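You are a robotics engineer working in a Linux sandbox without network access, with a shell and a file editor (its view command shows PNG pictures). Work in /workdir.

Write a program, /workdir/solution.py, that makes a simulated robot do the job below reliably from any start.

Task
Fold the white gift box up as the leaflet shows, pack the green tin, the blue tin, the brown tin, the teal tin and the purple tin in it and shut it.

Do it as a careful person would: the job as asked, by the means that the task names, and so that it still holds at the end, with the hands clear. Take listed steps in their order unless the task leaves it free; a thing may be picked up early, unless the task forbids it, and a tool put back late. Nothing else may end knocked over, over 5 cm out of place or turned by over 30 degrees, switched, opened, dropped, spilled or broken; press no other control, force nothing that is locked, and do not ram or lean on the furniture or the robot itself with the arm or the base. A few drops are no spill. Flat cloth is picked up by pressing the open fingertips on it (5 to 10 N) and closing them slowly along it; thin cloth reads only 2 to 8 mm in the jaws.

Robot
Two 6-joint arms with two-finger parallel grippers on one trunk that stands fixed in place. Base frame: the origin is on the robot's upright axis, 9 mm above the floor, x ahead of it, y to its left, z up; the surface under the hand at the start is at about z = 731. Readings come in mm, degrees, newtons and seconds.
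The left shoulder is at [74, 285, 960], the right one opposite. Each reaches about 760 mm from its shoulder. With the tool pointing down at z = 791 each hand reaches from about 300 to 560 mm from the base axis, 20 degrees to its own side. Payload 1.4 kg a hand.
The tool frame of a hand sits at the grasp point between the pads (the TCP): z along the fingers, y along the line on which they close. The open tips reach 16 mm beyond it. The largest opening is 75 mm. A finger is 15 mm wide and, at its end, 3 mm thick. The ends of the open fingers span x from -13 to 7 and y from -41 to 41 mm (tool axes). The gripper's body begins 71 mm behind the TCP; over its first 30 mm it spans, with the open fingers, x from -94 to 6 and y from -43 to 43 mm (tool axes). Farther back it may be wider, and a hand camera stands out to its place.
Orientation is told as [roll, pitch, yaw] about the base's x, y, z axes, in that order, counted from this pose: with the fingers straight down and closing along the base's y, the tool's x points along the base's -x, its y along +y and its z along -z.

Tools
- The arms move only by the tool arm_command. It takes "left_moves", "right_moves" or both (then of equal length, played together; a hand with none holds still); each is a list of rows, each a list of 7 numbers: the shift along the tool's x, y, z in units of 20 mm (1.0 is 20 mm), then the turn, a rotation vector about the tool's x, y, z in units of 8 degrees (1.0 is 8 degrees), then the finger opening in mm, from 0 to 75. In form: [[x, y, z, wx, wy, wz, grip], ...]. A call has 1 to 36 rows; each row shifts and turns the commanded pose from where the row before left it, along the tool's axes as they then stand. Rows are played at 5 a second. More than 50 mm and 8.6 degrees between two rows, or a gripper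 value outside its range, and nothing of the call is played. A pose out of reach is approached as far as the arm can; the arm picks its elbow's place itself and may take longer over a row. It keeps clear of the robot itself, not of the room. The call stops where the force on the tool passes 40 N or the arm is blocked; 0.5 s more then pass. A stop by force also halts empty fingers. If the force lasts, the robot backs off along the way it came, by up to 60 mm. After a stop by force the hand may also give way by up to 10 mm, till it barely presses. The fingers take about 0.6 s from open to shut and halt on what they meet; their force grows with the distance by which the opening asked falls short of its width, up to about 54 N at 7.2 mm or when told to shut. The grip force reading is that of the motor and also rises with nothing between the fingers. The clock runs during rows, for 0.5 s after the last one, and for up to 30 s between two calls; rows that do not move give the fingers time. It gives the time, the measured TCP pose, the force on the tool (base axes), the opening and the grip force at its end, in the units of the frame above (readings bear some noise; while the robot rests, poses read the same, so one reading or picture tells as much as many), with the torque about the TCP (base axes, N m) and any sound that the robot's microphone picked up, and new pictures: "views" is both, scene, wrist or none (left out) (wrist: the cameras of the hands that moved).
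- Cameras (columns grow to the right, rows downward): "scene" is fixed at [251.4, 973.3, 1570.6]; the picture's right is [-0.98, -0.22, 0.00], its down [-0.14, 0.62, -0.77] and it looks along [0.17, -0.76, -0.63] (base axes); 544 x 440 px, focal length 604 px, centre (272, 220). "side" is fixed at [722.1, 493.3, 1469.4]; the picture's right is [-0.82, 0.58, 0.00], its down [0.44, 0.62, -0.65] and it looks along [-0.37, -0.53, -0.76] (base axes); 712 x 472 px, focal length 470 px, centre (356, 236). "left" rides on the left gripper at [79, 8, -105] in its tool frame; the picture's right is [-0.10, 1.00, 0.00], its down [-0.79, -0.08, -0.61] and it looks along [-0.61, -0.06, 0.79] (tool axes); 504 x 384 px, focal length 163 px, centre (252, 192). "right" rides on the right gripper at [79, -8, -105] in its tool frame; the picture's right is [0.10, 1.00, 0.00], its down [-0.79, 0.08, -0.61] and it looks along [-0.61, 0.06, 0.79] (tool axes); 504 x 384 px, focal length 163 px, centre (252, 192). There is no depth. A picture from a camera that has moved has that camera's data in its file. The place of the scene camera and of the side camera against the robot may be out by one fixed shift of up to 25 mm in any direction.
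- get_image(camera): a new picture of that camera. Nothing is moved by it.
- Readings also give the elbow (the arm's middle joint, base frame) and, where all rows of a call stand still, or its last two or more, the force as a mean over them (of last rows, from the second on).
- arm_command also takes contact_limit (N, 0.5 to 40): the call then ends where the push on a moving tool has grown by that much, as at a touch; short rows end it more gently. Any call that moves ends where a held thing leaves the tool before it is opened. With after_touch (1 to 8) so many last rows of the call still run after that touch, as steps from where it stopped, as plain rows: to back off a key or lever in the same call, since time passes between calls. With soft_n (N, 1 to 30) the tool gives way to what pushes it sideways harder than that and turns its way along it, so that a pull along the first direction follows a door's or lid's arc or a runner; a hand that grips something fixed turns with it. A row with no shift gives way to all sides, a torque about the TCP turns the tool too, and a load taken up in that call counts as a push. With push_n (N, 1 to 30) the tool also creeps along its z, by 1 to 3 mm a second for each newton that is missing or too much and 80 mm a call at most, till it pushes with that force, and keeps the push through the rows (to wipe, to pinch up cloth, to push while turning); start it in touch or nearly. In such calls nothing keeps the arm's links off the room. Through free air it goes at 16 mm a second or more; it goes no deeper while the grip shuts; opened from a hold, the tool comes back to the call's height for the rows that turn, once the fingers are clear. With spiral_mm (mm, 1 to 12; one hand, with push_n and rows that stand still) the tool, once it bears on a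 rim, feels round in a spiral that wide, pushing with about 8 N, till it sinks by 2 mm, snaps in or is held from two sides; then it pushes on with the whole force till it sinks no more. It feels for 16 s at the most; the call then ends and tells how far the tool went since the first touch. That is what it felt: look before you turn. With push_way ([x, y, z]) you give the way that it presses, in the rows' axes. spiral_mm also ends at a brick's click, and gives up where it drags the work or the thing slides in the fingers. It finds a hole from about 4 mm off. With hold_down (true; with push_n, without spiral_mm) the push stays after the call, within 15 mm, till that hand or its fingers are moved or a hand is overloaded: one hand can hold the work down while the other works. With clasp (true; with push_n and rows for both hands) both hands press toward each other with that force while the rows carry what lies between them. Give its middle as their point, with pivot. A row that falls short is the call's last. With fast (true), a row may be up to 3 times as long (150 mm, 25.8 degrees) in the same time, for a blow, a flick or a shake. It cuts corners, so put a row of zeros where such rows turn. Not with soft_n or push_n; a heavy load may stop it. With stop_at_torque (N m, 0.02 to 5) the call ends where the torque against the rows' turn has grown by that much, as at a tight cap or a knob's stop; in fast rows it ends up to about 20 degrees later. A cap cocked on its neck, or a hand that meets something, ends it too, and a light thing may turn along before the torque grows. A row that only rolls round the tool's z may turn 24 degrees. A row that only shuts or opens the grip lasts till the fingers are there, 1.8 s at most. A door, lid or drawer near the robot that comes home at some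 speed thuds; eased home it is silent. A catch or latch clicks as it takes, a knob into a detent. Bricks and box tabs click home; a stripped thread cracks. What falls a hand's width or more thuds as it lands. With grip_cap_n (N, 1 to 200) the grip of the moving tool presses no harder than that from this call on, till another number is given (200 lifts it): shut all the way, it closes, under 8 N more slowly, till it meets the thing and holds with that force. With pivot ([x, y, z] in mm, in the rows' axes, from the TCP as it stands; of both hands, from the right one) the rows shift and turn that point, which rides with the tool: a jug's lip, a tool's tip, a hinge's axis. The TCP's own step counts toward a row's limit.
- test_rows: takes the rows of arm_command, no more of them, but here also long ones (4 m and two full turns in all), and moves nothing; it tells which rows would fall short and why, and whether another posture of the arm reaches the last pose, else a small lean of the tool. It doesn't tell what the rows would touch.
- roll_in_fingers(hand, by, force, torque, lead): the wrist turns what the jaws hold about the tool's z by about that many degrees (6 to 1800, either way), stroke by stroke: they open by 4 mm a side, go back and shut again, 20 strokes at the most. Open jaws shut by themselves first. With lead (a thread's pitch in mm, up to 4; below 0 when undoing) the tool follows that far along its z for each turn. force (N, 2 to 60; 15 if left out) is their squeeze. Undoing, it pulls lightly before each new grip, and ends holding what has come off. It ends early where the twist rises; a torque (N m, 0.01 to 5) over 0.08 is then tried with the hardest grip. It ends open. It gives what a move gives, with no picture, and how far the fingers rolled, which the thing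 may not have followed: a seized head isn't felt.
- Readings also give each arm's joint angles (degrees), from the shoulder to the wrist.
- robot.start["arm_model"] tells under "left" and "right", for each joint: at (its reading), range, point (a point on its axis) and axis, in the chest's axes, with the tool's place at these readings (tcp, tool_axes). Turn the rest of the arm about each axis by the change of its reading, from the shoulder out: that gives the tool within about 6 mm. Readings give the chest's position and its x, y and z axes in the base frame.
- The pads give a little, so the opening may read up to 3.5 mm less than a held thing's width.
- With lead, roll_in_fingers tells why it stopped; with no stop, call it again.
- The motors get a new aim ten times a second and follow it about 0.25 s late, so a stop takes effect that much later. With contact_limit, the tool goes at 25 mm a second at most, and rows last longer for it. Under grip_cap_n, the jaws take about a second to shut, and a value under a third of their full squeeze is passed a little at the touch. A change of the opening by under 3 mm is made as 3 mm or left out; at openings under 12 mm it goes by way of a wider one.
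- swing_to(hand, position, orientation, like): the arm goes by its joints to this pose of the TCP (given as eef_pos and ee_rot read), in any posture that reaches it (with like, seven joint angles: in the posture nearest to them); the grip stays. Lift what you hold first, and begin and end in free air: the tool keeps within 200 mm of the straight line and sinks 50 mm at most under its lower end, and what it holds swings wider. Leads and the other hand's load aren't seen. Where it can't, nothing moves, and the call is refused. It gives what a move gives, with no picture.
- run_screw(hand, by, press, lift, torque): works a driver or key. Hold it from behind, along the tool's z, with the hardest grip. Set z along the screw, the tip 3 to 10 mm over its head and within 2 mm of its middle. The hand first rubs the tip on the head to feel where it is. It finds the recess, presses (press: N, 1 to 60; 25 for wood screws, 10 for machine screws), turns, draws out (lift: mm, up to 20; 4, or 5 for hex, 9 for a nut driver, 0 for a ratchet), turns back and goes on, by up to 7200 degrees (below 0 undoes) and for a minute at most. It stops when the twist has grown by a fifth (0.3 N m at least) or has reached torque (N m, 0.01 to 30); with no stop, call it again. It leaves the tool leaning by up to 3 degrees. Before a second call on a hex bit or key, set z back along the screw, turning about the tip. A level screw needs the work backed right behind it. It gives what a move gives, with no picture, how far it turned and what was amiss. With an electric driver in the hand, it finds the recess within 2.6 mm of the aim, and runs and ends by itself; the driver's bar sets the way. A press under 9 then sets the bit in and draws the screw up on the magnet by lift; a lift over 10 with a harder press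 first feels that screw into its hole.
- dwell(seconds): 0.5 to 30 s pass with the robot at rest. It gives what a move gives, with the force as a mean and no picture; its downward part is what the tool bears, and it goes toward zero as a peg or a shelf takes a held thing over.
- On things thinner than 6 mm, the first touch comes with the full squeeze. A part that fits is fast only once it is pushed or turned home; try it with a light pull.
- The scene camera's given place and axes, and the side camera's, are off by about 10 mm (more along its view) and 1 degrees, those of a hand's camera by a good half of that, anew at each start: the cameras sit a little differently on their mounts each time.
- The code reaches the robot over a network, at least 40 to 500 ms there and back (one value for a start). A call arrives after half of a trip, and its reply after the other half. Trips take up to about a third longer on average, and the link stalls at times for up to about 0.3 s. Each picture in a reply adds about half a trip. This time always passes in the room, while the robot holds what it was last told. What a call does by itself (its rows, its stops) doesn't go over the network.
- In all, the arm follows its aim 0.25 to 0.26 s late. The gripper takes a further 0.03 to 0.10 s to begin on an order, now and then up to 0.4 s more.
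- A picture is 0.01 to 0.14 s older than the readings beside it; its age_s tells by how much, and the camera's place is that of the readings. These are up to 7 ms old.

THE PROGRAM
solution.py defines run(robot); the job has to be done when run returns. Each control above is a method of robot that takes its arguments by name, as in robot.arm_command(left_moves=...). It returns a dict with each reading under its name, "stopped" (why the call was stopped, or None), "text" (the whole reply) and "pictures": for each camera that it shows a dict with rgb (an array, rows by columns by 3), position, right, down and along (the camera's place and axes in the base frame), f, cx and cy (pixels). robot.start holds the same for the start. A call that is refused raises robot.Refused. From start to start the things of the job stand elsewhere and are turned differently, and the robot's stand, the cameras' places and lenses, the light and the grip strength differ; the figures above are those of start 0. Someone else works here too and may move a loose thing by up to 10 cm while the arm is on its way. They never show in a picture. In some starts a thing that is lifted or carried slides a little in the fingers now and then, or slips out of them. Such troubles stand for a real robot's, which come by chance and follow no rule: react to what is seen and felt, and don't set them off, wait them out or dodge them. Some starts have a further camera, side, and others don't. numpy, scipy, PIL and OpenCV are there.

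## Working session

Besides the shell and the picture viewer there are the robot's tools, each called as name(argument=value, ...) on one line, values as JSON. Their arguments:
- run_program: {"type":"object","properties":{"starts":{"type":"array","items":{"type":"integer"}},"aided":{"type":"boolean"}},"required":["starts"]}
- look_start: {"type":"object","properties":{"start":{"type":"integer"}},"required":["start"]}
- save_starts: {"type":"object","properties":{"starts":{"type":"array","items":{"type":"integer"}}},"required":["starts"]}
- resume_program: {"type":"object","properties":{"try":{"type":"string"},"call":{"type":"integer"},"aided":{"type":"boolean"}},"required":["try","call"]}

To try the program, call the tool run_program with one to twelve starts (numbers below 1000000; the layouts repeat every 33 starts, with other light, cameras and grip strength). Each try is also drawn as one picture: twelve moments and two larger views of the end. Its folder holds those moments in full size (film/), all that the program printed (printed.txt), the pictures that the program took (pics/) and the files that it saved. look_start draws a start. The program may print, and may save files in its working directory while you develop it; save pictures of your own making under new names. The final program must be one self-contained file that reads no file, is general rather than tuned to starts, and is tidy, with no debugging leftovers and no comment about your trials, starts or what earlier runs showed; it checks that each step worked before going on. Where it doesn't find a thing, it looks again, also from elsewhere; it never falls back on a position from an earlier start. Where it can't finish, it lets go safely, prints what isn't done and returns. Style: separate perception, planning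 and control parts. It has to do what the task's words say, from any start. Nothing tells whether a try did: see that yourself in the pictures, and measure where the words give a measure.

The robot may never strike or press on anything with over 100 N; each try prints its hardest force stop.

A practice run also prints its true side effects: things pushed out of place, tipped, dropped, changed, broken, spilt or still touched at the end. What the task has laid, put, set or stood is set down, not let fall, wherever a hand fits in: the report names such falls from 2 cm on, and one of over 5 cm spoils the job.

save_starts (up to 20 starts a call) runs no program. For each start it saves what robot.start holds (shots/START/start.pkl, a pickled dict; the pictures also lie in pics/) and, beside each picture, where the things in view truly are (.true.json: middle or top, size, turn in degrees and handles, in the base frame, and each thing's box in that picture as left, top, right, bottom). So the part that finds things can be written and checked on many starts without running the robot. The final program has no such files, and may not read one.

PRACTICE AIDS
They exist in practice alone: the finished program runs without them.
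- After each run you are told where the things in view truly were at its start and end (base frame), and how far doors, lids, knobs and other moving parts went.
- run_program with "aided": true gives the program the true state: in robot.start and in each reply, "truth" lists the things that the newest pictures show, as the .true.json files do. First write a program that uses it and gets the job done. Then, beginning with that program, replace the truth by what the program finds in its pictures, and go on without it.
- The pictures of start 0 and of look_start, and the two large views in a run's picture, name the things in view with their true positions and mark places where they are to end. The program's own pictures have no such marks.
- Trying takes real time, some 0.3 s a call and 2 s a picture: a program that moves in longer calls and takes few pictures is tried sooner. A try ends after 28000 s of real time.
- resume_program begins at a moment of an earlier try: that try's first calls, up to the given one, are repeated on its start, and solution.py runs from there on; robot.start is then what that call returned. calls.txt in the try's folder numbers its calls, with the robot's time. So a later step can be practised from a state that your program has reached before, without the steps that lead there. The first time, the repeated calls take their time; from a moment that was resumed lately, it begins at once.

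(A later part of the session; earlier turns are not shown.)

```bash
cd /workdir && cat exp/lib3.py; cat dry.py
```

```text
ALL=list(PANELS)
def pad_options(marks,axis,lean,touch,pitches=(0,15,30,40),hands=HANDS,cost=0,**details):
    """marks(side): stroke with the pad of the finger that is outermost"""
    out=[]
    for way in (1,-1):
        att=attitudes([azimuth(way*axis)],pitches,[-way*lean],lambda f,p,r:(p/80)**2)
        side=np.sign(att[0][0][:,1]@np.cross(EZ,axis))
        out+=[Option(h,marks(side),att,touch,cost,side=side,**details) for h in hands]
    return out
def hold_options(points,angles,touch,gap=60,facings=range(-120,121,20),F=20,cost=lambda p:0):
    att=attitudes(facings,(0,20,35),(0,),lambda f,p,r:(p/80)**2)
    return [Option(h,[Mark((*p,3),(5,0,FINGER_END),gap,(0,0,-F),angles=a) for a in angles],att,touch,cost(p),p=vec(*p,0),F=F) for h in HANDS for p in points]
def hold(d,c):
    m=c.marks[-1]
    d.to(c,Mark(m.point+(0,0,18),m.spot,m.gap))
    d.do(c,[Mark(m.point,m.spot,m.gap)]+[Mark(m.point,m.spot,m.gap,(0,0,-c.F*k)) for k in (.2,.45,.7,1,1)],'hold',stride=5)
def unhold(d,c,look=True):
    m=c.marks[-1];a=d.rig.aim[c.hand].placed(inverse(d.E.box()));T=inverse(d.E.box())@d.rig.tool(c.hand)
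    d.go('',stride=15,look=look,**{c.hand:[a.toward(Aim(T,a.gap),k) for k in (.4,.8,1)]+[Aim(pose(None,(0,0,72))@T,a.gap)]})
def both(d,c,hc,marks,tag,share=.5,**kw):
    d.side[c.hand]=np.sign(marks[-1].spot[1]);a=d.rig.aim[hc.hand].placed(inverse(d.E.box()))
    d.go(tag,**kw,**{c.hand:[m.aim(c.attitude) for m in marks],hc.hand:[Aim(a.tool,a.gap,-share*np.multiply(m.force,(1,1,0))-hc.F*EZ,shut=a.shut) for m in marks]})
def edge_mark(pivot,axis,side,skew,r,th,N=0,T=0,up=0):
    R=turn(axis,th);o=R@np.cross(EZ,axis)
    return Mark(pivot+r*o+up*EZ,finger_spot(side,70,4),70,N*(skew-o)+T*R@EZ)
def lift_marks(F,L,N,top):
    ths=np.r_[1,np.linspace(3,top,int(L*np.radians(top)/22)+2)]
    return ([F(L+7,0,up=9),F(L+7,0,up=4),F(L+7,0),F(L+7,0,0,-4),F(L+3,0,1,-4),F(L,0,N/2,-4),F(L,0,N+1,-4),F(L,0,N+1,-3),F(L,0,N,0)]+[F(L,t,N,200/L*min(1,t/12)) for t in ths],
      [F(L,t,N*.7) for t in ths[:1:-1]]+[F(L+12,3),F(L+12,3,up=45)])
def offline(c,h): return (abs(c.y-h.p[1])/80)**3
def tilt(d,name,N=7,top=45):
    pn=PANELS[name];axis=-pn.axis;L=226.5;s=np.sign(pn.hinge[0]);H=pn.hinge*(1,1,0)
    opts=sum([pad_options(lambda side:[edge_mark(H+y*EY,axis,side,0,*a) for a in ((L+7,0,0,-4),(L,0,N,-4),(L,top/2,N),(L,top,N))],axis,6,ALL,y=y) for y in (-60,-30,0,30,60)],[])
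    c,hc=d.planner().best_pair(opts,hold_options([(s*110,y) for y in (-60,-30,0,30,60)],[{}],ALL,gap=20,facings=(-120,-90,-60,-30,30,60,90,120),cost=lambda p:(p[1]/150)**2),offline);tell(c,hc)
    hold(d,hc)
    F=lambda *a,**k:edge_mark(H+c.y*EY,axis,c.side,(hc.p[1]-c.y)/245*EY,*a,**k)
    d.to(c,F(L+7,0,up=18))
    up,down=lift_marks(F,L,N,top)
    both(d,c,hc,up,'up');d.wait(4);both(d,c,hc,down,'')
    d.park(c.hand);unhold(d,hc);d.park(hc.hand);d.fake(name,14)
def wall_mark(name,y,side,skew,th,F=0,out=0,up=0,down=0,L=43.5):
    pn=PANELS[name];o=np.cross(EZ,pn.axis);R=turn(pn.axis,th);lap=np.interp(th,(30,80),(9,12))
    p=pn.hinge+y*EY+(R@(L*o-1.5*EZ)-lap*EZ if th<90 else R@((L-lap)*o-1.5*EZ));p[2]=max(p[2],0)
    g=np.interp(th,(30,90),(65,25))
    return Mark(p+out*o+up*EZ,finger_spot(side,g,4),g,F*(turn(pn.axis,max(th,75))@EZ+skew)-down*EZ,angles={name:th})
def sweep(d,name,goal,Fn=6.5,more=()):
    pn=PANELS[name];th0=d.spy.ang.get(name,15);s=np.sign(pn.hinge[0]);other='side-' if s>0 else 'side+'
    opts=sum([pad_options(lambda side:[wall_mark(name,y,side,0,th0,out=7,down=3)]+[wall_mark(name,y,side,0,t,Fn) for t in (th0,90,goal)],pn.axis,6,ALL,y=y) for y in (-60,-30,0,30,60)],[])
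    flat=d.spy.ang.get(other,0)<30
    c,hc=d.planner().best_pair(opts,hold_options([(-s*(80 if flat else 62),y) for y in (-60,-30,0,30,60)],[{name:90}],['floor',other],gap=20,facings=(-120,-90,-60,60,90,120)),offline);tell(c,hc)
    hold(d,hc)
    F=lambda *a,**k:wall_mark(name,c.y,c.side,(hc.p[1]-c.y)/200*EY,*a,**k)
    d.to(c,F(th0,out=7,up=25))
    ths=np.linspace(th0,goal,int((goal-th0)/9)+1)[1:]
    both(d,c,hc,[F(th0,out=7,up=u) for u in (12,4,0)]+[F(th0,out=7,down=3),F(th0,1,down=3),F(th0,Fn/2,down=3),F(th0,Fn,down=3)]+[F(t,Fn) for t in ths],'sweep')
    for Fn in more:
        both(d,c,hc,[F(goal,Fn-2),F(goal,Fn),F(goal,Fn)],'more');d.wait(2)
        p=apply(inverse(d.E.box())@d.rig.tool(c.hand),finger_spot(c.side,d.rig.gap(c.hand),4))-pn.hinge;est=np.degrees(np.arctan2(p[2],s*p[0])+1.5/np.hypot(p[0],p[2]));print('   est',round(est),d.spy.ang.get(name))
        if d.spy.ang.get(name,0)>148: break
    d.wait(10)
    both(d,c,hc,[F(t,Fn*max(0,1-k/5)) for k,t in enumerate(np.linspace(goal,goal*.5-5,8))]+[F(goal*.5-5,up=45)],'back',look=True)
    d.fake(name,.6*goal-3);d.park(c.hand);unhold(d,hc,False);d.park(hc.hand)

def ear_mark(d,name,th,F=0,out=0,up=0,r=39):
    pn=PANELS[name];fr=panel_frames({pn.parent:d.E.angles()[pn.parent],name:th})[name];n=fr[:3,2]
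    p=apply(fr,pn.hinge+r*np.cross(EZ,pn.axis)-1.5*EZ);p[2]=np.interp(th,(20,70),(10,20))+up
    return Mark(p-out*n,(-1,0,FINGER_END),0,F*n,angles={name:th},against=n)
def ear_options(d,n,goal,hands=HANDS):
    sx,sy=np.sign(PANELS[n].hinge[:2])
    att=attitudes(sy*np.r_[45:136:15],(0,-15),(0,),lambda f,p,r:(p/80)**2+((abs(f)-90)/100)**2)
    att=(np.concatenate([turn(EY,sx*l)@att[0] for l in (0,15)]),np.r_[att[1]+.3,att[1]])
    return [Option(h,[ear_mark(d,n,t,out=8*(t==0)) for t in (0,70,goal)],att,ALL) for h in hands]
def ears(d,names,goal=130):
    s=np.sign(PANELS[names[0]].hinge[1])
    c,hc=d.planner().best_pair(ear_options(d,names[0],goal),hold_options([(0,-s*y) for y in (115,160)],[{}],['floor','front','back','lid','rim','inner'],gap=60,cost=lambda p:abs(p[1])/600));tell(c,hc)
    hold(d,hc)
    for n in names:
        c=d.planner().best(ear_options(d,n,goal,[c.hand]),d.others());tell(c)
        F=lambda *a,**k:ear_mark(d,n,*a,**k)
        t0=d.spy.ang.get(n,0);d.to(c,F(t0,out=10));both(d,c,hc,[F(t,1) for t in np.linspace(t0,goal,12)],'ear');d.wait(8)
        both(d,c,hc,[F(t) for t in np.linspace(goal,65,6)]+[F(65,up=55)],'back',look=True);d.fake(n,80)
    d.park(c.hand);unhold(d,hc,False);d.park(hc.hand)
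def chain_mark(pivot,axis,L,side,th,F=0,out=0,up=0,down=0,name=None):
    o=np.cross(EZ,axis);p=pivot+turn(axis,th)@(L*o-1.5*EZ)-np.interp(th,(20,80),(14,55))*EZ;p[2]=max(p[2],0)
    return Mark(p+out*o+up*EZ,finger_spot(side,70,4),70,F*turn(axis,max(th,75))@EZ-down*EZ,angles={name:th})
def front(d,N=6):
    pn=PANELS['front'];H=pn.hinge*(1,1,0);L=90.5
    opts=pad_options(lambda side:[edge_mark(H,pn.axis,side,0,*a) for a in ((L+7,0,0,-4),(L,0,N,-4))]+[chain_mark(H,pn.axis,L,side,90,3,name='front')],pn.axis,6,ALL,pitches=(0,15))
    c,hc=d.planner().best_pair(opts,hold_options([(0,y) for y in (30,45,60)],[{}],['floor','back','lid'],gap=40,F=25));tell(c,hc)
    hold(d,hc)
    F=lambda *a,**k:edge_mark(H,pn.axis,c.side,0,*a,**k)
    d.to(c,F(L+7,0,up=18));up,down=lift_marks(F,L,N,45)
    both(d,c,hc,up,'up');d.wait(4);d.log('held',[c.hand]);both(d,c,hc,down[:-1]+[F(L+15,3,up=70)],'down',look=True);d.fake('front',15)
    return c,hc
HX=-45
def roll_mark(side,u,z,lean,gap=0,F=(0,0),shut=False,**angles):
    return Mark((HX,u-96.5,z),finger_spot(side,gap,-1),gap,(0,*F),turn(EX,lean),angles,shut=shut)
def hem_marks(side,th0,lean=25,r=34):
    M=lambda *a,**k:roll_mark(side,*a,**k);sin,cos=lambda a:np.sin(np.radians(a)),lambda a:np.cos(np.radians(a))
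    out=[M(-90*cos(th0)-14,max(1,90*sin(th0)-18),lean)]+[M(-80*cos(t)-4,max(1,90*sin(t)-16),lean,0,(2.5,0),front=t) for t in np.linspace(th0,90,5)]
    for al in range(10,91,10):
        u=r*sin(al)-4*cos(al)
        out+=[M(u,45+r*cos(al)+1.5*sin(al),lean,u+22,(4.5*cos(al),-5.5*sin(al)),front=90,rim=al)]
    down=[M(np.interp(z,(30,46),(30,r)),z,np.interp(z,(18,38),(0,lean)),np.interp(z,(32,46),(36,r+22)),(np.interp(z,(34,46),(2,0)),-np.interp(z,(10,35),(3,7))),front=90,rim=90,inner=np.degrees(np.arctan2(46.5-z,r-6.8))) for z in np.arange(43,9,-3)]
    shut=[M(g-1.5,10,0,g,(1,-2),front=90,rim=90,inner=90) for g in (28,23,18,14,10)]
    return out,down,shut+[M(8.5,10,0,10,(1,-2),True,front=90,rim=90,inner=90)]*3
def hem(d,hc,hand):
    opts=[];e=apply(panel_frames(d.spy.ang)['inner'],(0,-187,1.5));th0=np.degrees(np.arctan2(e[2]-1.5,-96.5-e[1]));assert th0>6
    for f in (0,180):
        side=1 if f==0 else -1;a,b,c=hem_marks(side,th0)
        opts+=[Option(hand,[a[0],a[5],a[-1],b[-1],c[-1]],attitudes([f],(20,),(0,),lambda f,p,r:(p/80)**2),ALL,side=side)]
    c=d.planner().best(opts,d.others());tell(c)
    a,b,s=hem_marks(c.side,th0)
    d.to(c,a[0],top=110);both(d,c,hc,a[1:6],'wall',stride=10);both(d,c,hc,a[6:12],'60');both(d,c,hc,a[12:],'90');both(d,c,hc,b,'down');both(d,c,hc,s[:5],'shut');both(d,c,hc,s[4:5],'shut')
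    for n in ('front','rim','inner'): d.fake(n,90)
    unhold(d,hc)
    att=attitudes((-120,-105,-90,-75,-60,60,75,90),(-15,0,10,20,30),(-15,0,15),lambda f,p,r:(p/40)**2+(r/40)**2+((abs(f)-90)/60)**2)
    P=lambda x,z,F=0:Mark((x,-92,z),(-1,0,FINGER_END),0,(0,0,-F))
    pc=d.planner().best([Option(hc.hand,[P(x,60),P(x,46,25)],att,ALL,x=x) for x in (40,55,70)],d.others());tell(pc)
    d.to(pc,P(pc.x,60),top=90);d.do(pc,[P(pc.x,50)],'touch',stride=4)
    for F in (6,12,18,24,30): d.do(pc,[P(pc.x,48,F-3),P(pc.x,48,F)],'press',stride=4)
    d.wait(8)
    d.do(pc,[P(pc.x,48,F) for F in (20,10,0)]+[P(pc.x,100)],'free',look=True)
    d.do(c,[roll_mark(c.side,3.4+g/2,z,0,g) for g,z in ((14,10),(30,10),(30,75))],'off',look=True)
def tray_holds(angles,F=25,cost=lambda p:(p[1]/120)**2,xs=(-45,0,45),ys=(-45,-20,10)):
    att=attitudes(range(-90,121,30),(0,20,35),(-25,-12,0,12,25),lambda f,p,r:(p/80)**2+(r/60)**2)
    return [Option(h,[Mark((x,y,3),(2,0,FINGER_END),0,(0,0,-F),angles=a) for a in angles],att,['floor'],cost((x,y)),F=F) for h in HANDS for x in xs for y in ys]
def flap_mark(side,b,l,lean,lap,gap,F=(0,0),shut=False,x=0):
    a=dict(back=b,lid=l);e=apply(panel_frames(a)['lid'],(x,358,0));R=turn(EX,-lean);ch=unit((e-(x,96.5,0)))
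    return Mark(e,finger_spot(side,gap,2,FINGER_END-lap),gap,F[0]*ch+F[1]*np.cross(EX,ch),R,a,shut=shut)
def bent_mark(b,l,p,M,gap=3,out=0):
    a=dict(back=b,lid=l,flap=p)
    return Mark(apply(panel_frames(a)['flap'],(0,358,1.5)),(2,0,FINGER_END-28+out),gap,swing=turn(EX,b+l+p-90),angles=a,shut=gap==3,torque=M*EX)
def back(d,N=3.5):
    pn=PANELS['back'];H=pn.hinge*(1,1,0);L=261.5
    def marks(side,l0):
        G=lambda *a,**k:flap_mark(side,*a,**k)
        near=[G(0,l0,45,-35,60),G(0,l0,45,28,60)]
        near[0].spot[1]-=side*22;near[1].spot[1]-=side*8
        over=[G(b,l,45,28,g,(0,1)) for b,l,g in [(0,l0,60),(7,l0+7,60),(13,l0+14,50),(13,max(l0+16,32),30)]]
        shut=[G(13,32,45,28,g,(0,1)) for g in (20,10,3)]+[G(13,32,45,28,3,(0,1),True)]*2
        pull=[G(b,l,90-b-l+b/9,28,3,(T,1),True) for b,l,T in [(14,31,2),(16,30,3)]+[(b,28,4) for b in np.linspace(20,92,14)]]
        rel=[bent_mark(b,l,p,M) for b,l,p,M in [*np.linspace((85,28,0,0),(52,22,0,0),6),*np.linspace((52,22,10,.02),(45,22,100,.08),14)]]
        off=[bent_mark(*a) for a in np.linspace((45,22,100,.08),(45,20,57,0),8)]+[bent_mark(45,20,57,0,24),bent_mark(45,20,57,0,24,45)]
        return near,over,shut,pull,rel,off
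    opts=[]
    for f,side in ((0,1),(180,-1)):
        near,over,shut,pull,rel,off=marks(side,10)
        opts+=[Option(h,[*near,over[-1],pull[8],pull[-1],rel[10],rel[15],rel[-1],off[-1]],attitudes([f],(0,15,25,32,40),(0,),lambda f,p,r:(p/80)**2),ALL,side=side) for h in HANDS]
    c,hc=d.planner().best_pair(opts,tray_holds([dict(back=90,lid=33)],28,lambda p:((p[1]-40)/80)**2,ys=(-40,-20,0,20,40)));tell(c,hc)
    hold(d,hc)
    e=d.planner().best(pad_options(lambda side:[edge_mark(H,pn.axis,side,0,*a) for a in ((L+7,0,0,-4),(L,0,N,-4),(L,42,N))],pn.axis,6,ALL,hands=[c.hand]),d.others())
    F=lambda *a,**k:edge_mark(H,pn.axis,e.side,0,*a,**k)
    d.to(e,F(L+7,0,up=18));up,down=lift_marks(F,L,N,42)
    both(d,e,hc,up,'up');d.wait(4);both(d,e,hc,down[:-1]+[F(L+15,3,up=90)],'down');d.fake('lid',10)
    d.measure([c.hand],[dict(back=0,lid=l) for l in np.arange(0,30,1.)])
    near,over,shut,pull,rel,off=marks(c.side,d.E.angles()['lid']+1.2*d.E.angles()['back'])
    d.to(c,near[0],top=100)
    for ms,tag in ((near[1:]+over,'over'),(shut,'shut'),(pull[:6],'pull'),(pull[6:],'pull')): both(d,c,hc,ms,'',stride=15);d.see(tag,c.hand)
    d.wait(10);both(d,c,hc,rel,'');d.see('flap',c.hand);d.wait(10);both(d,c,hc,off,'');d.E.expect_angle('back',38,9);d.E.expect_angle('lid',20,9);d.E.expect_angle('flap',57,4);d.park(c.hand);d.lidm(HANDS,38,20,25);d.see('rel',c.hand);unhold(d,hc);d.park(hc.hand)
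def twist_mark(d,name,end,phi,dg=0,gap=3,out=0,shut=False,M=0,lag=0):
    pn=PANELS[name];A=d.E.angles();a={name:phi,'back':A['back']+.4*dg,'lid':A['lid']+.6*dg};fr=panel_frames(a)[name];o=np.cross(EZ,pn.axis)
    p=pn.hinge+(16*o+40*EY if name!='flap' else 18*o+end*48*EX if end else 12*o)
    return Mark(apply(panel_frames({**a,name:phi-lag})[name],p),(0,0,FINGER_END+out),gap,swing=fr[:3,:3],angles={**a,name:phi-lag},shut=shut,torque=M*fr[:3,:3]@pn.axis)
def twist_attitudes(name,end=0):
    pn=PANELS[name];o=np.cross(EZ,pn.axis);out=[]
    for k in (range(40,111,10) if name!='flap' else range(10,61,10) if end else range(50,131,10)):
        z=-(np.cos(np.radians(k))*((end or 1)*EX if name=='flap' else EY)+np.sin(np.radians(k))*o)
        for side in (1,-1):
            x=np.cross(side*EZ,z)
            if x@o<.6: out+=[(np.column_stack([x,side*EZ,z]),0)]
    return np.array([a for a,_ in out]),np.array([c for _,c in out])
def twist_options(d,name,goal):
    F=lambda *a,**k:twist_mark(d,name,*a,**k)
    return [Option(h,[F(e,p0,0,60,out=40,lag=p0),F(e,p0,0,60,lag=p0)]+[F(e,p,g) for p,g in zip(np.linspace(p0,goal,5),np.linspace(0,dg,5))]+[F(e,.6*goal,0,24,out=45)],twist_attitudes(name,e),ALL,p0/100,dg=dg,p0=p0,end=e) for h in HANDS for p0 in (0,20,40,55) for dg in ((-12,0) if name=='flap' else (15,30)) for e in ((-1,0,1) if name=='flap' else (0,))]
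def twist_panel(d,name,goal=150):
    opts=twist_options(d,name,goal)
    try: c,hc=d.planner().best_pair(opts,tray_holds([{}],15,lambda p:0));tell(c,hc);print('   dg,p0',c.dg,c.p0)
    except Trouble: why(d.planner(),opts);raise
    p0=c.p0;F=lambda *a,**k:twist_mark(d,name,c.end,*a,**k)
    hold(d,hc)
    d.to(c,F(p0,0,60,out=45,lag=p0));d.do(c,[F(p0,0,60,lag=p0)],'in',stride=12)
    cl=[F(p0,0,3+45*k,lag=p0*k) for k in np.linspace(1,.2,6)]+[F(p0,shut=True)]*2
    ms=[F(p,g,shut=True,M=.1) for p,g in zip(np.linspace(p0,goal,16),np.linspace(0,c.dg,16))];ps=np.linspace(goal,.6*goal,8)
    rel=[F(p,g,shut=True) for p,g in zip(ps,np.linspace(c.dg,0,8))]+[F(ps[-1],0,24),F(ps[-1],0,24,out=45)]
    d.do(c,cl,'shut',stride=12);d.do(c,ms);d.see('twist',c.hand);d.wait(10);d.do(c,rel);d.E.expect_angle(name,.6*goal,5)
    d.park(c.hand);d.onem(HANDS,name,.6*goal);d.see('off',c.hand);unhold(d,hc);d.park(hc.hand)
def move_tray(d,x,y,yaw):
    B=d.E.box();C=inverse(B)@pose(turn(EZ,yaw),(x,y,B[2,3]))
    M=lambda p,z,gap,k=0,shut=False:Mark((*p,z),(0,0,FINGER_END),gap,shut=shut,carry=blend(np.eye(4),C,k))
    walls=[((x,-93),(0,180),10) for x in (-30,0,30)]+[((s*91.5,y),(90,-90),3) for s in (1,-1) for y in (-40,0)]
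    c=d.planner().best([Option(h,[M(p,18,40,k) for k in np.linspace(0,1,7)],attitudes(f,(0,15,30),(0,),lambda f,p,r:(p/80)**2),ALL,p=p,w=w) for h in HANDS for p,f,w in walls],d.others());tell(c)
    d.to(c,M(c.p,18,40),top=90);d.rig.settle(c.hand)
    d.do(c,[M(c.p,18,c.w)]+[M(c.p,18,c.w,0,True)]*2+[M(c.p,21,c.w,k,True) for k in np.linspace(0,1,12)]+[M(c.p,18,c.w,1,True)]*2+[M(c.p,18,40,1),M(c.p,95,40,1)],stride=20)
    d.E.expect_shift(4,2,B@C);d.look(c.hand);d.log('moved',[c.hand]);d.park(c.hand)
    if DRY: d.spy.B=B@C;d.E.expect_shift(4,2,B@C)
def pack(d,tins):
    for t,p in zip(tins,((-45,-50),(-45,15),(45,-50),(45,15))):
        q=apply(inverse(d.E.box()),t);d.spy.tins=[x for x in d.spy.tins if x is not t]
        M=lambda p,z,gap=OPEN:Mark((*p[:2],z),(-2,0,7),gap)
        ms=[M(q,18),M(q,18,45),M(q,100,45),M(p,100,45),M(p,21,45),M(p,21,58),M(p,90,58)]
        c=d.planner().best([Option('right',ms,attitudes(range(-30,121,15),(0,15,30,45),(0,),lambda f,p,r:(p/80)**2),['floor'])],d.others());tell(c)
        d.to(c,ms[0],top=90);d.do(c,[ms[1]]*2+ms[2:4]);d.rig.settle(c.hand);d.do(c,ms[4:5]*2,'put',stride=12);d.do(c,ms[5:6]*2+ms[6:]);d.look(c.hand);d.spy.tins.append(list(apply(d.E.box(),(*p,16))))
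    d.park('right')
def wing_mark(name,b,l,phi,T=0,gap=3,out=0):
    pn=PANELS[name];a={name:phi,'back':b,'lid':l};fr=panel_frames(a)[name];p=apply(fr,pn.hinge+16*np.cross(EZ,pn.axis)+50*EY);ch=unit((p-(0,96.5,0))*(0,1,1))
    return Mark(p,(0,0,FINGER_END+out),gap,T*ch+min(T,1)*np.cross(EX,ch),fr[:3,:3],a,shut=gap==3)
def pull_by_wing(d,name,l1=33,spots=None):
    A=d.E.angles();b0,l0,w=A['back'],A['lid'],A[name];F=lambda *a,**k:wing_mark(name,*a,**k)
    ms=[F(b0,l0,w,0,36,40),F(b0,l0,w,0,36)]+[F(b0,l0,w)]*2+[F(*a) for a in [*np.linspace((b0,l0,w,0),(b0+15,40,w,5),4),*np.linspace((b0+20,40,w,5),(92,l1,w+10,5),14)]]
    off=[F(*a) for a in np.linspace((90,l1,w+10,3),(45,22,w,0),8)]+[F(45,22,w,0,24),F(45,22,w,0,24,45)]
    opts=[Option(h,[*ms[:2],ms[10],ms[-1],off[-1]],twist_attitudes(name),ALL) for h in HANDS]
    try: c,hc=d.planner().best_pair(opts,tray_holds([dict(back=90,lid=l1)],26,**spots or {}));tell(c,hc)
    except Trouble: why(d.planner(),opts);raise
    hold(d,hc);d.to(c,ms[0]);both(d,c,hc,ms[1:],'',stride=15);d.see('pulled',c.hand);d.wait(15);both(d,c,hc,off,'')
    d.E.expect_angle('back',45,9);d.E.expect_angle('lid',22,9);d.park(c.hand);unhold(d,hc);d.park(hc.hand);d.lidm(HANDS,45,22,25);d.see('rel',c.hand)
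import sys,pickle,json,glob,time,os
src=open('/workdir/solution.py').read();exec(compile(src,'solution.py','exec'));DRY=True
class Fake:
    Refused=RuntimeError
    def __init__(s,n):
        s.start=pickle.load(open(f'/workdir/shots/{n}/start.pkl','rb'))
        s.start['truth']=json.load(open(glob.glob(f'/workdir/shots/{n}/pics/*side.true.json')[0]))['things']
        s.r={k:v for k,v in s.start.items() if k!='pictures'};s.r.update(text='time_s',stopped=None)
    def arm_command(s,**kw):
        s.r=dict(s.r)
        for h in HANDS:
            T=tool_reading(s.r,h)
            for row in kw.get(h+'_moves',[]):
                T=T@twist(np.r_[np.multiply(row[:3],20),np.multiply(row[3:6],8)]);s.r[h+'_finger_gap']=row[6]
            s.r[h+'_eef_pos']=T[:3,3];s.r[h+'_ee_rot']=Rotation.from_matrix(T[:3,:3]@np.diag([-1.,1,-1])).as_euler('xyz',degrees=True)
        return s.r
    def dwell(s,**k): return s.r
    get_image=dwell
os.chdir('/tmp')
if '-q' in sys.argv: Dev.log=lambda *a:None
for n in [a for a in sys.argv[1:] if a[0]!='-']:
    t=time.time();print('== dry',n);exp(Dev(Fake(int(n))));print('time',round(time.time()-t,1))
```

```bash
cd /workdir && cat src/d_see.py; cat mont.py tr.py
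```

```text
# ---------------------------------------------------------------------------
# Perception
# ---------------------------------------------------------------------------

class View:
    """One picture with its lens and the arm readings that go with it."""

    def __init__(self, name, picture, joints, gaps):
        self.name, self.joints, self.gaps = name, joints, gaps
        self.rgb = np.asarray(picture["rgb"], np.uint8)
        self.stated = camera_pose(picture)
        self.focal = picture["f"]
        self.centre = vec(picture["cx"], picture["cy"]) - 0.5
        self.grey = cv2.GaussianBlur(self.rgb.astype(np.float32) @ np.float32([0.55, 0.4, 0.05]), (0, 0), 0.7)
        self.slopes = np.dstack(np.gradient(np.log(self.grey + 15))[::-1])

    def edge_strength(self, pixels, normals, reach):
        """0 to 1: how plainly an edge with that normal runs within `reach` of each pixel."""
        if not len(pixels):
            return np.zeros(0)
        offsets = np.arange(-reach - 1, reach + 2)
        slopes = sample(self.slopes, pixels[:, None] + offsets[:, None] * normals[:, None])
        across = np.abs((slopes * normals[:, None]).sum(-1))
        along = np.abs((slopes * (normals[:, None, ::-1] * (1, -1))).sum(-1))
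        plain = np.maximum(0, across - 2 * along) ** 2
        return (plain / (plain + 0.02 ** 2) * (1 - 0.5 * (offsets / (reach + 1)) ** 2)).max(1)

    def project(self, points):
        return self.centre + self.focal * points[..., :2] / np.maximum(points[..., 2:], 1.0)

    def rays(self, pixels):
        flat = (np.asarray(pixels, float) - self.centre) / self.focal
        return np.concatenate([flat, np.ones_like(flat[..., :1])], -1)

    def shows(self, points, border=3):
        pixels = self.project(points)
        size = self.grey.shape[::-1]
        return (points[..., 2] > 15) & ((pixels > border) & (pixels < np.subtract(size, border + 1))).all(-1)

    def normal_rates(self, points, normals):
        """Pixels moved along each picture normal per mm that a point moves (camera axes)."""
        depth = points[:, 2:]
        return self.focal / depth * np.c_[normals, -(normals * points[:, :2] / depth).sum(1)]


def sample(image, pixels, how=cv2.INTER_LINEAR):
    pixels = np.clip(pixels, -1e4, 1e4).astype(np.float32)
    flat = pixels.reshape(len(pixels), -1, 2)
    values = cv2.remap(image, flat[..., 0], flat[..., 1], how, borderMode=cv2.BORDER_REPLICATE)
    return values.reshape(pixels.shape[:-1] + image.shape[2:])


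def nearest_steps(grey, pixels, normals, spread, either_way):
    """Offset along each normal of the likeliest step from bright to dark, and its contrast."""
    reach = int(min(30, np.ceil(2.5 * spread.max()))) + 2
    offsets = np.arange(-reach - 2, reach + 3)
    along = np.c_[-normals[:, 1], normals[:, 0]][:, None]
    line = pixels[:, None] + offsets[:, None] * normals[:, None]
    profile = sum(sample(grey, line + shift * along) for shift in (-1.5, 0, 1.5)) / 3
    drop = profile[:, :-2] - profile[:, 2:]
    drop = np.where(either_way[:, None], np.abs(drop), drop)
    before, here, after = drop[:, :-2], drop[:, 1:-1], drop[:, 2:]
    contrast = np.maximum(here, 0) / (np.maximum(profile[:, :-4], profile[:, 4:]) + 15)
    merit = np.sqrt(np.minimum(contrast, 0.3)) * np.exp(-0.5 * (offsets[2:-2] / (1.5 * spread[:, None] + 1)) ** 2)
    rows, best = np.arange(len(pixels)), np.argmax(merit * (here >= before) * (here >= after), 1)
    a, b, c = before[rows, best], here[rows, best], after[rows, best]
    return offsets[best + 2] + np.clip(0.5 * (a - c) / (a - 2 * b + c - 1e-6), -1, 1), contrast[rows, best]


def robust_step(rates, misses, weights, tolerance, prior_information, current):
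    """One Gauss-Newton step that lets outliers fade; gives the step and the information."""
    step = np.zeros(len(current))
    for widen in (2.0, 1.4, 1.0, 1.0):
        fade = 1 / (1 + ((misses - rates @ step) / (widen * tolerance)) ** 2) ** 2
        weighted = rates.T * (weights * fade)
        information = weighted @ rates + prior_information
        step = np.linalg.solve(information, weighted @ misses - prior_information @ current)
    return step, information


class BoxEdges:
    """Points along the cut edges and creases of the blank, and which of them a camera sees."""

    SPACING, GRID, CORNER = 5.0, 2.0, vec(-140, -195)

    def __init__(self):
        self.names = list(PANELS)
        rows = []
        for index, panel in enumerate(PANELS.values()):
            for edge in panel.free_edges:
                rows += self._along(panel.outline[edge], panel.outline[edge + 1], index, False)
            if panel.parent:
                rows += self._along(panel.outline[-1], panel.outline[0], index, True)
        for x0, x1, y0, y1 in SLOTS:
            rows += self._along(vec(x1 - 2, y0, CARD / 2), vec(x0 + 2, y0, CARD / 2), 0, False)
            rows += self._along(vec(x0 + 2, y1, CARD / 2), vec(x1 - 2, y1, CARD / 2), 0, False)
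        self.points, self.outward, self.panel, self.crease = (np.array(column) for column in zip(*rows))
        self.parent = np.array([self.names.index(p.parent or "floor") for p in PANELS.values()])
        self.carries = np.eye(len(self.names), dtype=bool)
        for index in range(1, len(self.names)):
            self.carries[index] |= self.carries[self.parent[index]]
        self.labels = np.full((int(560 * self.GRID), int(280 * self.GRID)), 255, np.uint8)
        for index, panel in enumerate(PANELS.values()):
            cv2.fillPoly(self.labels, [self._cells(panel.outline)], index)
        for x0, x1, y0, y1 in SLOTS:
            cv2.fillPoly(self.labels, [self._cells(np.array([(x0, y0), (x1, y0), (x1, y1), (x0, y1)]))], 255)

    def _along(self, a, b, index, crease):
        count = max(1, round(np.linalg.norm(b - a) / self.SPACING))
        return [(a + (k + 0.5) / count * (b - a), np.cross(unit(b - a), EZ), index, crease) for k in range(count)]

    def _cells(self, points):
        cells = np.round((points[..., :2] - self.CORNER) * self.GRID)
        return np.clip(cells, 0, np.subtract(self.labels.shape[::-1], 1)).astype(np.int32)

    def hits(self, frames, eye, points):
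        """For each panel and ray from the eye through a point: how far behind the point they meet."""
        rays = unit(points - eye)
        origins = np.einsum("pji,pj->pi", frames[:, :3, :3], eye - frames[:, :3, 3])
        local = rays @ frames[:, :3, :3]
        depth = (CARD / 2 - origins[:, 2:]) / np.where(np.abs(local[..., 2]) < 1e-6, 1e-6, local[..., 2])
        cells = self._cells(origins[:, None] + depth[..., None] * local)
        met = (self.labels[cells[..., 1], cells[..., 0]] == np.arange(len(frames))[:, None]) & (depth > 0)
        return np.where(met, depth - np.linalg.norm(points - eye, axis=1), np.inf)

    def visible(self, frames, eye, chosen=slice(None)):
        """Index, place and outward direction of the points in sight; the card's half thickness
        as a vector where its cut face shows; and whether more card lies behind them."""
        index = np.arange(len(self.points))[chosen]
        panel, crease = self.panel[index], self.crease[index]
        own, parent = frames[panel], frames[self.parent[panel]]
        points = np.einsum("nij,nj->ni", own[:, :3, :3], self.points[index]) + own[:, :3, 3]
        outward = np.einsum("nij,nj->ni", own[:, :3, :3], self.outward[index])
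        face, parent_face = own[:, :3, 2], parent[:, :3, 2]
        to_eye = unit(eye - points)
        facing, parent_facing = (face * to_eye).sum(1), (parent_face * to_eye).sum(1)
        aside = unit(np.cross(np.cross(face, outward), to_eye))
        aside *= np.sign((aside * outward).sum(1))[:, None]
        cut_shows = ((outward * to_eye).sum(1) > 0) & ~crease
        ridge = crease & (facing * parent_facing < 0)
        near = np.sign(facing)[:, None] * face * CARD / 2
        bend = (face * parent_face).sum(1)
        corner = (near + np.sign(parent_facing)[:, None] * parent_face * CARD / 2) / np.maximum(1 + bend, 0.7)[:, None]
        points = points + np.where(ridge[:, None], aside * CARD * 0.43,
                                   np.where(crease[:, None], corner, near * ~cut_shows[:, None]))
        depth = self.hits(frames, eye, points + aside * np.where(cut_shows, 2.5, 1.2)[:, None])
        columns = np.arange(len(index))
        depth[panel, columns] = np.inf
        depth[self.parent[panel[crease]], columns[crease]] = np.inf
        depth = depth.min(0)
        keep = (depth > np.where(crease, -1, 4)) & ~(crease & (bend > 0.9))
        on_card = np.isfinite(depth) | (crease & ~ridge)
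        return index[keep], points[keep], aside[keep], (near * cut_shows[:, None])[keep], on_card[keep]


class Estimator:
    """A Kalman filter over the box's place and creases and the errors of the arms and cameras,
    fed by the edges of the box in the pictures."""

    PLAY = vec(0.2, 0.15, 0.25, 0.6, 0.5, 0.4)
    ROCK = vec(0.3, 0.15, 0.15)
    FINGER_OUTLINE = np.array([(7.1, 23.4, -57), (7, 21.6, -49.2), (6.6, 6.4, -12), (6.3, 1.8, 14.6),
                               (6.3, 0, 14.6), (-7.6, 0, 14.6), (-17.6, 0, 4), (-39.4, 0, -30)])

    def __init__(self, arms):
        self.arms, self.edges = arms, BoxEdges()
        self.blocks, means, spreads = {}, [], []
        parts = [("place", np.zeros(4), np.ones(4)), ("rock", np.zeros(3), self.ROCK),
                 ("angles", np.zeros(len(CREASES)), np.full(len(CREASES), 0.05))]
        for name in HANDS:
            parts += [((name, "offset"), np.zeros(6), vec(1.3, 0.8, 0.9, 2.3, 2.3, 1.5)),
                      ((name, "sag"), vec(0, 0.03, 0.15, 0.3, 0.3, 0), vec(0.01, 0.06, 0.15, 0.3, 0.4, 0.01)),
                      ((name, "play"), np.zeros(6), self.PLAY),
                      ((name, "slack"), np.zeros(3), np.full(3, 2.0)),
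                      ((name, "mount"), np.zeros(6), vec(3, 3, 6, 0.45, 0.45, 0.45))]
        parts += [((name, "mount"), np.zeros(6), vec(13, 13, 18, 0.8, 0.8, 0.8)) for name in ("scene", "side")]
        for key, mean, spread in parts:
            self.blocks[key] = np.arange(len(means), len(means) + len(mean))
            means += list(mean)
            spreads += list(spread)
        self.state, self.covariance = np.array(means), np.diag(np.square(spreads))
        self.clutter = np.zeros((0, 4))

    def part(self, key, state=None):
        return (self.state if state is None else state)[self.blocks[key]]

    def reset(self, indices, values, spreads):
        self.covariance[indices, :] = self.covariance[:, indices] = 0
        self.covariance[indices, indices] = np.square(spreads)
        self.state[indices] = values

    def box(self, state=None):
        """The box's axes as it lies flat on the bench."""
        x, y, z, yaw = self.part("place", state)
        return pose(turn(EZ, yaw), (x, y, z))

    def angles(self):
        return dict(zip(CREASES, self.part("angles")))

    def angle_spread(self, name):
        index = self.blocks["angles"][CREASES.index(name)]
        return np.sqrt(self.covariance[index, index])

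    def expect_angle(self, name, degrees, spread):
        self.reset(self.blocks["angles"][CREASES.index(name)], degrees, spread)

    def expect_shift(self, millimetres, degrees, box=None):
        indices = self.blocks["place"][[0, 1, 3]]
        self.covariance[indices, indices] += np.square([millimetres, millimetres, degrees])
        if box is not None:
            self.state[indices] = box[0, 3], box[1, 3], azimuth(box[:3, 0])

    def arm_moved(self, name, joint_travel):
        indices = self.blocks[name, "play"]
        kept = 0.9 * np.exp(-joint_travel / 40)
        self.state[indices] *= kept
        self.covariance[indices, :] *= kept
        self.covariance[:, indices] *= kept
        self.covariance[indices, indices] += (1 - kept ** 2) * self.PLAY ** 2

    def joint_error(self, name, joints, state=None):
        return (self.part((name, "offset"), state) + self.part((name, "play"), state)
                + self.part((name, "sag"), state) * self.arms[name].weight_torques(joints))

    def tool(self, name, joints, state=None):
        """Where a tool truly is at these joint readings."""
        tool = self.arms[name].chain(joints + self.joint_error(name, joints, state))[0]
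        return tool @ pose(None, self.part((name, "slack"), state))

    def readings_for(self, name, tool):
        """The joint readings at which a tool truly stands at this pose."""
        joints = self.arms[name].solve(tool @ pose(None, -self.part((name, "slack"))))[0]
        return joints - self.joint_error(name, joints)

    def mount(self, name, state=None):
        return self.arms[name].camera @ twist(self.part((name, "mount"), state))

    def camera(self, view, state=None):
        if view.name in HANDS:
            return self.tool(view.name, view.joints[view.name], state) @ self.mount(view.name, state)
        return view.stated @ twist(self.part((view.name, "mount"), state))

    def _camera_in_box(self, view, state=None):
        return inverse(self.box(state) @ twist(np.r_[0, 0, self.part("rock", state), 0])) @ self.camera(view, state)

    def hidden(self, view):
        """Mask of the pixels that the robot or a tin covers."""
        mask = np.zeros(view.grey.shape, np.uint8)
        to_camera = inverse(self.camera(view))
        spheres = [self.clutter]
        for name in HANDS:
            if name == view.name:
                mask |= self._own_hand(view)
            else:
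                centres, radii = self.arms[name].hull(self.tool(name, view.joints[name]), view.gaps[name])
                spheres.append(np.c_[centres, radii + 5])
        spheres = np.vstack(spheres)
        centres = apply(to_camera, spheres[:, :3])
        rows, columns = mask.shape
        rays = unit(view.rays(np.stack(np.meshgrid(np.arange(2, columns, 4), np.arange(2, rows, 4)), -1)))
        grazing = np.sqrt(np.maximum((centres ** 2).sum(1) - spheres[:, 3] ** 2, 1))
        covered = (rays @ centres.T > grazing).any(-1).astype(np.uint8)
        return mask | cv2.resize(covered, (columns, rows), interpolation=cv2.INTER_NEAREST)

    def _own_hand(self, view):
        mask = np.zeros(view.grey.shape, np.uint8)
        opening = (0, view.gaps[view.name] / 2, 0)
        tip = np.array([(7, 0, 16), (-8, 0, 16), (7, 2, 16), (7, 7, -12), (7, 0, -12), (-30, 0, -12)]) + opening
        root = np.array([(7, 7, -12), (-30, 0, -12), (7, 23, -49), (7, 25, -62), (7, 0, -62),
                         (-85, 0, -52), (-85, 24, -66)]) + opening
        body = np.array([(x, y, z) for x in (7, -94) for y in (-45, 45) for z in (-58, -85)]
                        + [(-15, y, -150) for y in (-30, 30)])
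        for piece in (tip, root, tip * (1, -1, 1), root * (1, -1, 1), body):
            pixels = view.project(apply(inverse(self.mount(view.name)), piece))
            cv2.fillConvexPoly(mask, cv2.convexHull(pixels.astype(np.int32)), 1)
        return cv2.dilate(mask, np.ones((9, 9), np.uint8))

    def see_fingers(self, view):
        """Find how a hand's camera sits on its mount from the outline of its fingers."""
        points, along = [], []
        for edge, count in enumerate((5, 12, 12, 2, 0, 6, 8)):
            a, b = self.FINGER_OUTLINE[edge:edge + 2] + (0, view.gaps[view.name] / 2, 0)
            points += [a + (k + 0.5) / count * (b - a) for k in range(count)]
            along += [unit(b - a)] * count
        points = np.vstack([points, np.multiply(points, (1, -1, 1))])
        along = np.vstack([along, np.multiply(along, (-1, 1, -1))])
        indices = self.blocks[view.name, "mount"]
        prior = self.covariance[np.ix_(indices, indices)] + np.diag(np.square([0.2, 0.2, 0.4, 0.03, 0.03, 0.1]))
        change = np.zeros(6)
        for spread in (6, 4, 3, 2, 1.2, 0.8, 0.6):
            to_camera = inverse(self.mount(view.name) @ twist(change))
            local = apply(to_camera, points)
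            pixels = view.project(local)
            normals = unit(view.project(apply(to_camera, points + 0.1 * along)) - pixels)[:, ::-1] * (1, -1)
            misses, contrast = nearest_steps(view.grey, pixels, normals, np.full(len(pixels), spread),
                                             np.zeros(len(pixels), bool))
            rate = view.normal_rates(local, normals)
            step, information = robust_step(-np.c_[rate, np.radians(np.cross(local, rate))], misses,
                                            (contrast > 0.08) / spread ** 2, spread, np.linalg.inv(prior), change)
            change += step
        quality = np.mean((np.abs(misses) < 1) & (contrast > 0.08))
        if quality > 0.6:
            self._absorb(np.eye(len(self.state))[indices], prior, change, information)
        return quality

    def _absorb(self, rates, prior, change, information):
        gain = self.covariance @ rates.T @ np.linalg.inv(prior)
        self.state += gain @ change
        self.covariance -= gain @ (prior - np.linalg.inv(information)) @ gain.T
        self.covariance = (self.covariance + self.covariance.T) / 2

    def _view_rates(self, view, camera):
        """How the camera's pose against the box, and the creases, follow from the state."""
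        rates = np.zeros((6 + len(CREASES), len(self.state)))
        rates[6:, self.blocks["angles"]] = np.eye(len(CREASES))
        for key, indices in self.blocks.items():
            if key in ("place", "rock") or key[0] == view.name:
                for index in indices:
                    state = self.state.copy()
                    state[index] += 0.01
                    moved = self._camera_in_box(view, state)
                    rates[:6, index] = np.r_[apply(inverse(camera), moved[:3, 3]), rotation_between(camera, moved)] / 0.01
        return rates

    def _outline(self, view, hidden, camera, angles, chosen=slice(None)):
        """The box's edge points in a picture, as the model has them."""
        frames = np.array(list(panel_frames(dict(zip(CREASES, angles))).values()))
        index, points, aside, thickness, on_card = self.edges.visible(frames, camera[:3, 3], chosen)
        to_camera = inverse(camera)
        keep = view.shows(apply(to_camera, points))
        cells = np.round(view.project(apply(to_camera, points[keep]))).astype(int)
        keep[keep] = hidden[cells[:, 1], cells[:, 0]] == 0
        local = apply(to_camera, points[keep])
        normals = unit((aside[keep] @ camera[:3, :3])[:, :2])
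        rate = view.normal_rates(local, normals)
        return SimpleNamespace(frames=frames, panel=self.edges.panel[index[keep]], points=points[keep], local=local,
                               pixels=view.project(local), normals=normals, rate=rate, on_card=on_card[keep],
                               crease=self.edges.crease[index[keep]],
                               band=np.abs((rate * (thickness[keep] @ camera[:3, :3])).sum(1)))

    def _outline_rates(self, outline, camera):
        columns = [-outline.rate, -np.radians(np.cross(outline.local, outline.rate))]
        rate = outline.rate @ camera[:3, :3].T
        for index, name in enumerate(CREASES, 1):
            frame, panel = outline.frames[index], PANELS[name]
            motion = np.cross(frame[:3, :3] @ panel.axis, outline.points - apply(frame, panel.hinge))
            columns.append(np.radians((motion * rate).sum(1)) * self.edges.carries[outline.panel, index])
        return np.column_stack(columns)

    def rate_angles(self, view, trials):
        """How well a picture bears out each trial, a dict of angles for some of the creases."""
        hidden, camera, angles = self.hidden(view), self._camera_in_box(view), self.angles()
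        moving = [self.edges.names.index(name) for name in trials[0]]
        chosen = self.edges.carries[self.edges.panel][:, moving].any(1)
        scores = []
        for trial in trials:
            outline = self._outline(view, hidden, camera, {**angles, **trial}.values(), chosen)
            strength = view.edge_strength(outline.pixels, outline.normals, 2)
            scores.append(np.sum((strength - 0.4) * np.where(outline.crease, 0.4, 1)))
        return np.array(scores)

    def see_box(self, view):
        """Fit the box to a picture and take the result in; gives the share of edges that fit."""
        hidden, start = self.hidden(view), self._camera_in_box(view)
        rates = self._view_rates(view, start)
        noise = np.r_[0.4, 0.4, 0.6, 0.1, 0.1, 0.1, np.minimum(1.0, [self.angle_spread(n) for n in CREASES])]
        prior = rates @ self.covariance @ rates.T + np.diag(noise ** 2)
        change = np.zeros(len(prior))
        for narrowing in (1.0, 0.7, 0.45, 0.28, 0.15, 0.07, 0.03, 0.0):
            camera = start @ twist(change[:6])
            outline = self._outline(view, hidden, camera, self.part("angles") + change[6:])
            if len(outline.pixels) < 25:
                return 0.0
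            slopes = self._outline_rates(outline, camera)
            spread = np.minimum(narrowing * np.sqrt(((slopes @ prior) * slopes).sum(1)), 14) + 0.6 + 0.4 * outline.band
            misses, contrast = nearest_steps(view.grey, outline.pixels, outline.normals, spread, outline.on_card)
            misses -= 0.6 * np.clip(misses, -outline.band, outline.band)
            trust = np.clip(contrast / np.where(outline.on_card, 0.06, 0.12) - 0.3, 0, 1) / (1 + outline.on_card)
            step, information = robust_step(slopes, misses, 0.5 * trust / spread ** 2, spread,
                                            np.linalg.inv(prior), change)
            change += step
        fits = (np.abs(misses) < 1.2 + 0.4 * outline.band) & (trust > 0.1)
        quality = np.average(fits, weights=np.where(outline.on_card, 0.2, 1))
        self.last = (view, hidden, outline, fits)  # DEV
        if quality > 0.45:
            self._absorb(rates, prior, change, information)
        return quality

import sys
from PIL import Image, ImageDraw
# mont.py out cols scale files...
out,cols,sc=sys.argv[1],int(sys.argv[2]),float(sys.argv[3]); fs=sys.argv[4:]
ims=[Image.open(f).convert('RGB') for f in fs]
ims=[i.resize((int(i.width*sc),int(i.height*sc)),Image.LANCZOS) for i in ims]
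w=max(i.width for i in ims);h=max(i.height for i in ims)
W=Image.new('RGB',(cols*w,-(-len(ims)//cols)*h))
for k,i in enumerate(ims):
    ImageDraw.Draw(i).text((2,2),fs[k].split('/')[-1],fill=(255,255,0)); W.paste(i,((k%cols)*w,(k//cols)*h))
W.save(out)
import pickle,sys
st,calls=pickle.load(open(sys.argv[1]+'/calls.pkl','rb'));n0=int(sys.argv[2])
for i,(k,kw,r) in enumerate(calls):
    a={t['name'][15:]:t['now'] for t in r.get('truth',[]) if 'now' in t and any(w in t['name'] for w in sys.argv[3:])}
    print(n0+i+1,k,r.get('time_s'),a)
```

```bash
cd /workdir && ls runs/053_start5 runs/053_start5/pics runs/052_start5 runs/052_start5/pics; cut -c1-200 runs/048_start5/printed.txt | head -30; cut -c1-200 runs/051_start5/printed.txt | head -30
```

```text
runs/052_start5:
calls.pkl
calls.txt
film
film.png
packed.ck
pics
printed.txt
raised.ck
solution.py
turned.ck
views.pkl
wings.ck

runs/052_start5/pics:
319_right.json
319_right.png
324_left.json
324_left.png
327_side.json
327_side.png
332_left.json
332_left.png
333_right.json
333_right.png
334_side.json
334_side.png
336_right.json
336_right.png
340_left.json
340_left.png
346_left.json
346_left.png
349_left.json
349_left.png
350_right.json
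350_right.png
352_left.json
352_left.png
356_right.json
356_right.png
361_side.json
361_side.png
366_left.json
366_left.png
367_right.json
367_right.png
368_side.json
368_side.png
370_left.json
370_left.png
373_right.json
373_right.png
377_left.json
377_left.png
382_side.json
382_side.png
387_left.json
387_left.png
388_right.json
388_right.png
389_side.json
389_side.png
391_right.json
391_right.png
394_right.json
394_right.png
399_right.json
399_right.png
401_right.json
401_right.png
408_right.json
408_right.png
411_right.json
411_right.png
419_right.json
419_right.png
421_right.json
421_right.png
429_right.json
429_right.png

runs/053_start5:
calls.pkl
calls.txt
film
film.png
pics
printed.txt
solution.py
views.pkl

runs/053_start5/pics:
261_right.json
261_right.png
265_left.json
265_left.png
271_left.json
271_left.png
273_left.json
273_left.png
276_side.json
276_side.png
278_side.json
278_side.png
   plan left fpr [-0 30 20] at [0 -13 234] cost 0.20 reach=18 box=20 other arm=6
   plan right fpr [90 35 -25] at [0 -20 3] cost 0.48 box=11
213 hold | r aim[-0 -18 4] at[-3 -17 3] F[-0 -0 26] g0.0/44 [380 53 739 -2 0] 
217 up | l aim[4 291 176] at[6 283 175] F[2 2 -6] g70.3/1 [380 53 739 -2 0] back=13 lid=35 flap=2
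219 down | l aim[4 373 106] at[2 370 107] F[1 0 -6] g70.0/0 [380 53 739 -2 0] back=0 lid=10
   meas back=0>0.5 lid=9>9.3 sc 51 q 0.93 t 0.1
225 over | l aim[16 278 148] at[15 276 149] F[2 -0 -2] g30.4/0 [380 53 739 -2 0] back=12 lid=34
227 shut | l aim[16 277 149] at[15 275 149] F[2 -1 -3] g2.0/56 [380 53 739 -2 0] lid=35 flap=-1
229 pull | l aim[16 214 204] at[15 215 194] F[5 -3 -13] g2.0/56 [380 53 739 -2 0] back ear-=78 inner=91 rim=88 back=21 lid=46 flap=-4
231 pull | l aim[16 -6 212] at[16 0 210] F[1 4 -3] g2.0/56 [379 54 739 -1 0] back ear-=89 inner=96 rim=83 back=89 lid=33 flap=-10 back ear+=89
   meas back=30>34.2 lid=30>29.0 sc 41 q 0.42 t 1.2
237 rel | l aim[-66 328 228] at[-64 325 228] F[0 0 -1] g74.9/0 [379 54 739 -2 0] back ear-=84 back=43 lid=20 flap=-1 back ear+=84
   quality right 0.7
CKPT back 240
                                                                                                                                                                                                        
   plan left fpr [0 40 43] at [0 203 209] cost 0.65 reach=6 box=17 other arm=3
   plan right fpr [90 35 -12] at [-45 -40 3] cost 1.65 box=4 trunk=25
213 hold | r aim[-45 -38 4] at[-48 -38 3] F[-0 -0 29] g0.0/44 [380 53 739 -2 0] 
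217 up | l aim[4 291 176] at[5 283 174] F[2 2 -6] g70.3/1 [380 53 739 -2 0] lid=35 flap=2
219 down | l aim[4 373 106] at[2 370 107] F[1 0 -5] g70.0/0 [380 53 739 -2 0] lid=10
   meas back=0>0.5 lid=9>9.2 sc 53 q 0.93 t 0.1
225 over | l aim[20 280 150] at[20 279 152] F[1 0 -1] g30.4/0 [380 53 739 -2 0] lid=33
227 shut | l aim[20 279 151] at[20 278 152] F[3 -1 -3] g2.0/56 [380 53 739 -2 0] lid=35 flap=-1
229 pull | l aim[20 216 207] at[17 217 198] F[6 -3 -12] g2.0/56 [380 53 739 -2 0] back ear-=78 inner=91 rim=88 lid=45 flap=-4
231 pull | l aim[20 -7 215] at[18 -7 210] F[1 3 -2] g2.0/56 [379 54 739 -1 0] back ear-=89 inner=95 rim=84 lid=36 flap=-13
235 flap | l aim[20 247 154] at[15 247 155] F[4 -1 22] g2.0/56 [379 54 739 -1 0] back ear-=80 lid=24 flap=130
   meas back=10>14.7 lid=30>26.2 sc 56 q 0.51 t 1.1
241 rel | l aim[-64 327 228] at[-63 324 229] F[0 1 -2] g74.9/0 [379 54 739 -1 0] back=23 lid=18 flap=77
   quality right 0.78
   plan right fpr [90 -0 0] at [-92 -40 18] cost 0.09 reach=24
251 moved | r aim[-89 -41 95] at[-91 -41 97] F[-0 -0 -1] g39.9/0 [338 21 739 -90 0] 
   meas back=12>16.4 lid=30>23.7 sc 69 q 0.81 t 0.7
CKPT turned 254
   plan right fpr [100 61 11] at [92 229 111] cost 0.64 reach=21 screen=16
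   plan left fpr [-0 -0 12] at [-45 -45 3] cost 0.13 box=15
   dg,p0 0 40
258 hold | l aim[-43 -45 3] at[-46 -46 5] F[0 -1 20] g0.0/43 [338 21 739 -90 0] 
   quality right 0.58
262 in | r aim[104 239 99] at[106 238 101] F[2 -2 2] g59.7/0 [338 21 739 -90 0] 
   !! 263 ['stopped in row 7 (right hand): the held thing left the tool; the commanded pose is now the']
263 shut | r aim[103 232 105] at[103 232 105] F[0 0 0] g3.6/8 [339 23 739 -89 0] wing+=36
265 twist | r aim[79 231 109] at[79 229 110] F[-1 1 -1] g5.0/8 [340 24 739 -89 0] wing+=117
   meas wing+=75>73.2 sc 18 q 0.88 t 0.1
271 off | r aim[354 -16 188] at[355 -14 190] F[0 0 -0] g74.9/0 [340 25 739 -89 0] back=21 wing+=69
   plan left fpr [80 50 -12] at [-92 230 111] cost 0.55 box=25 screen=19
```

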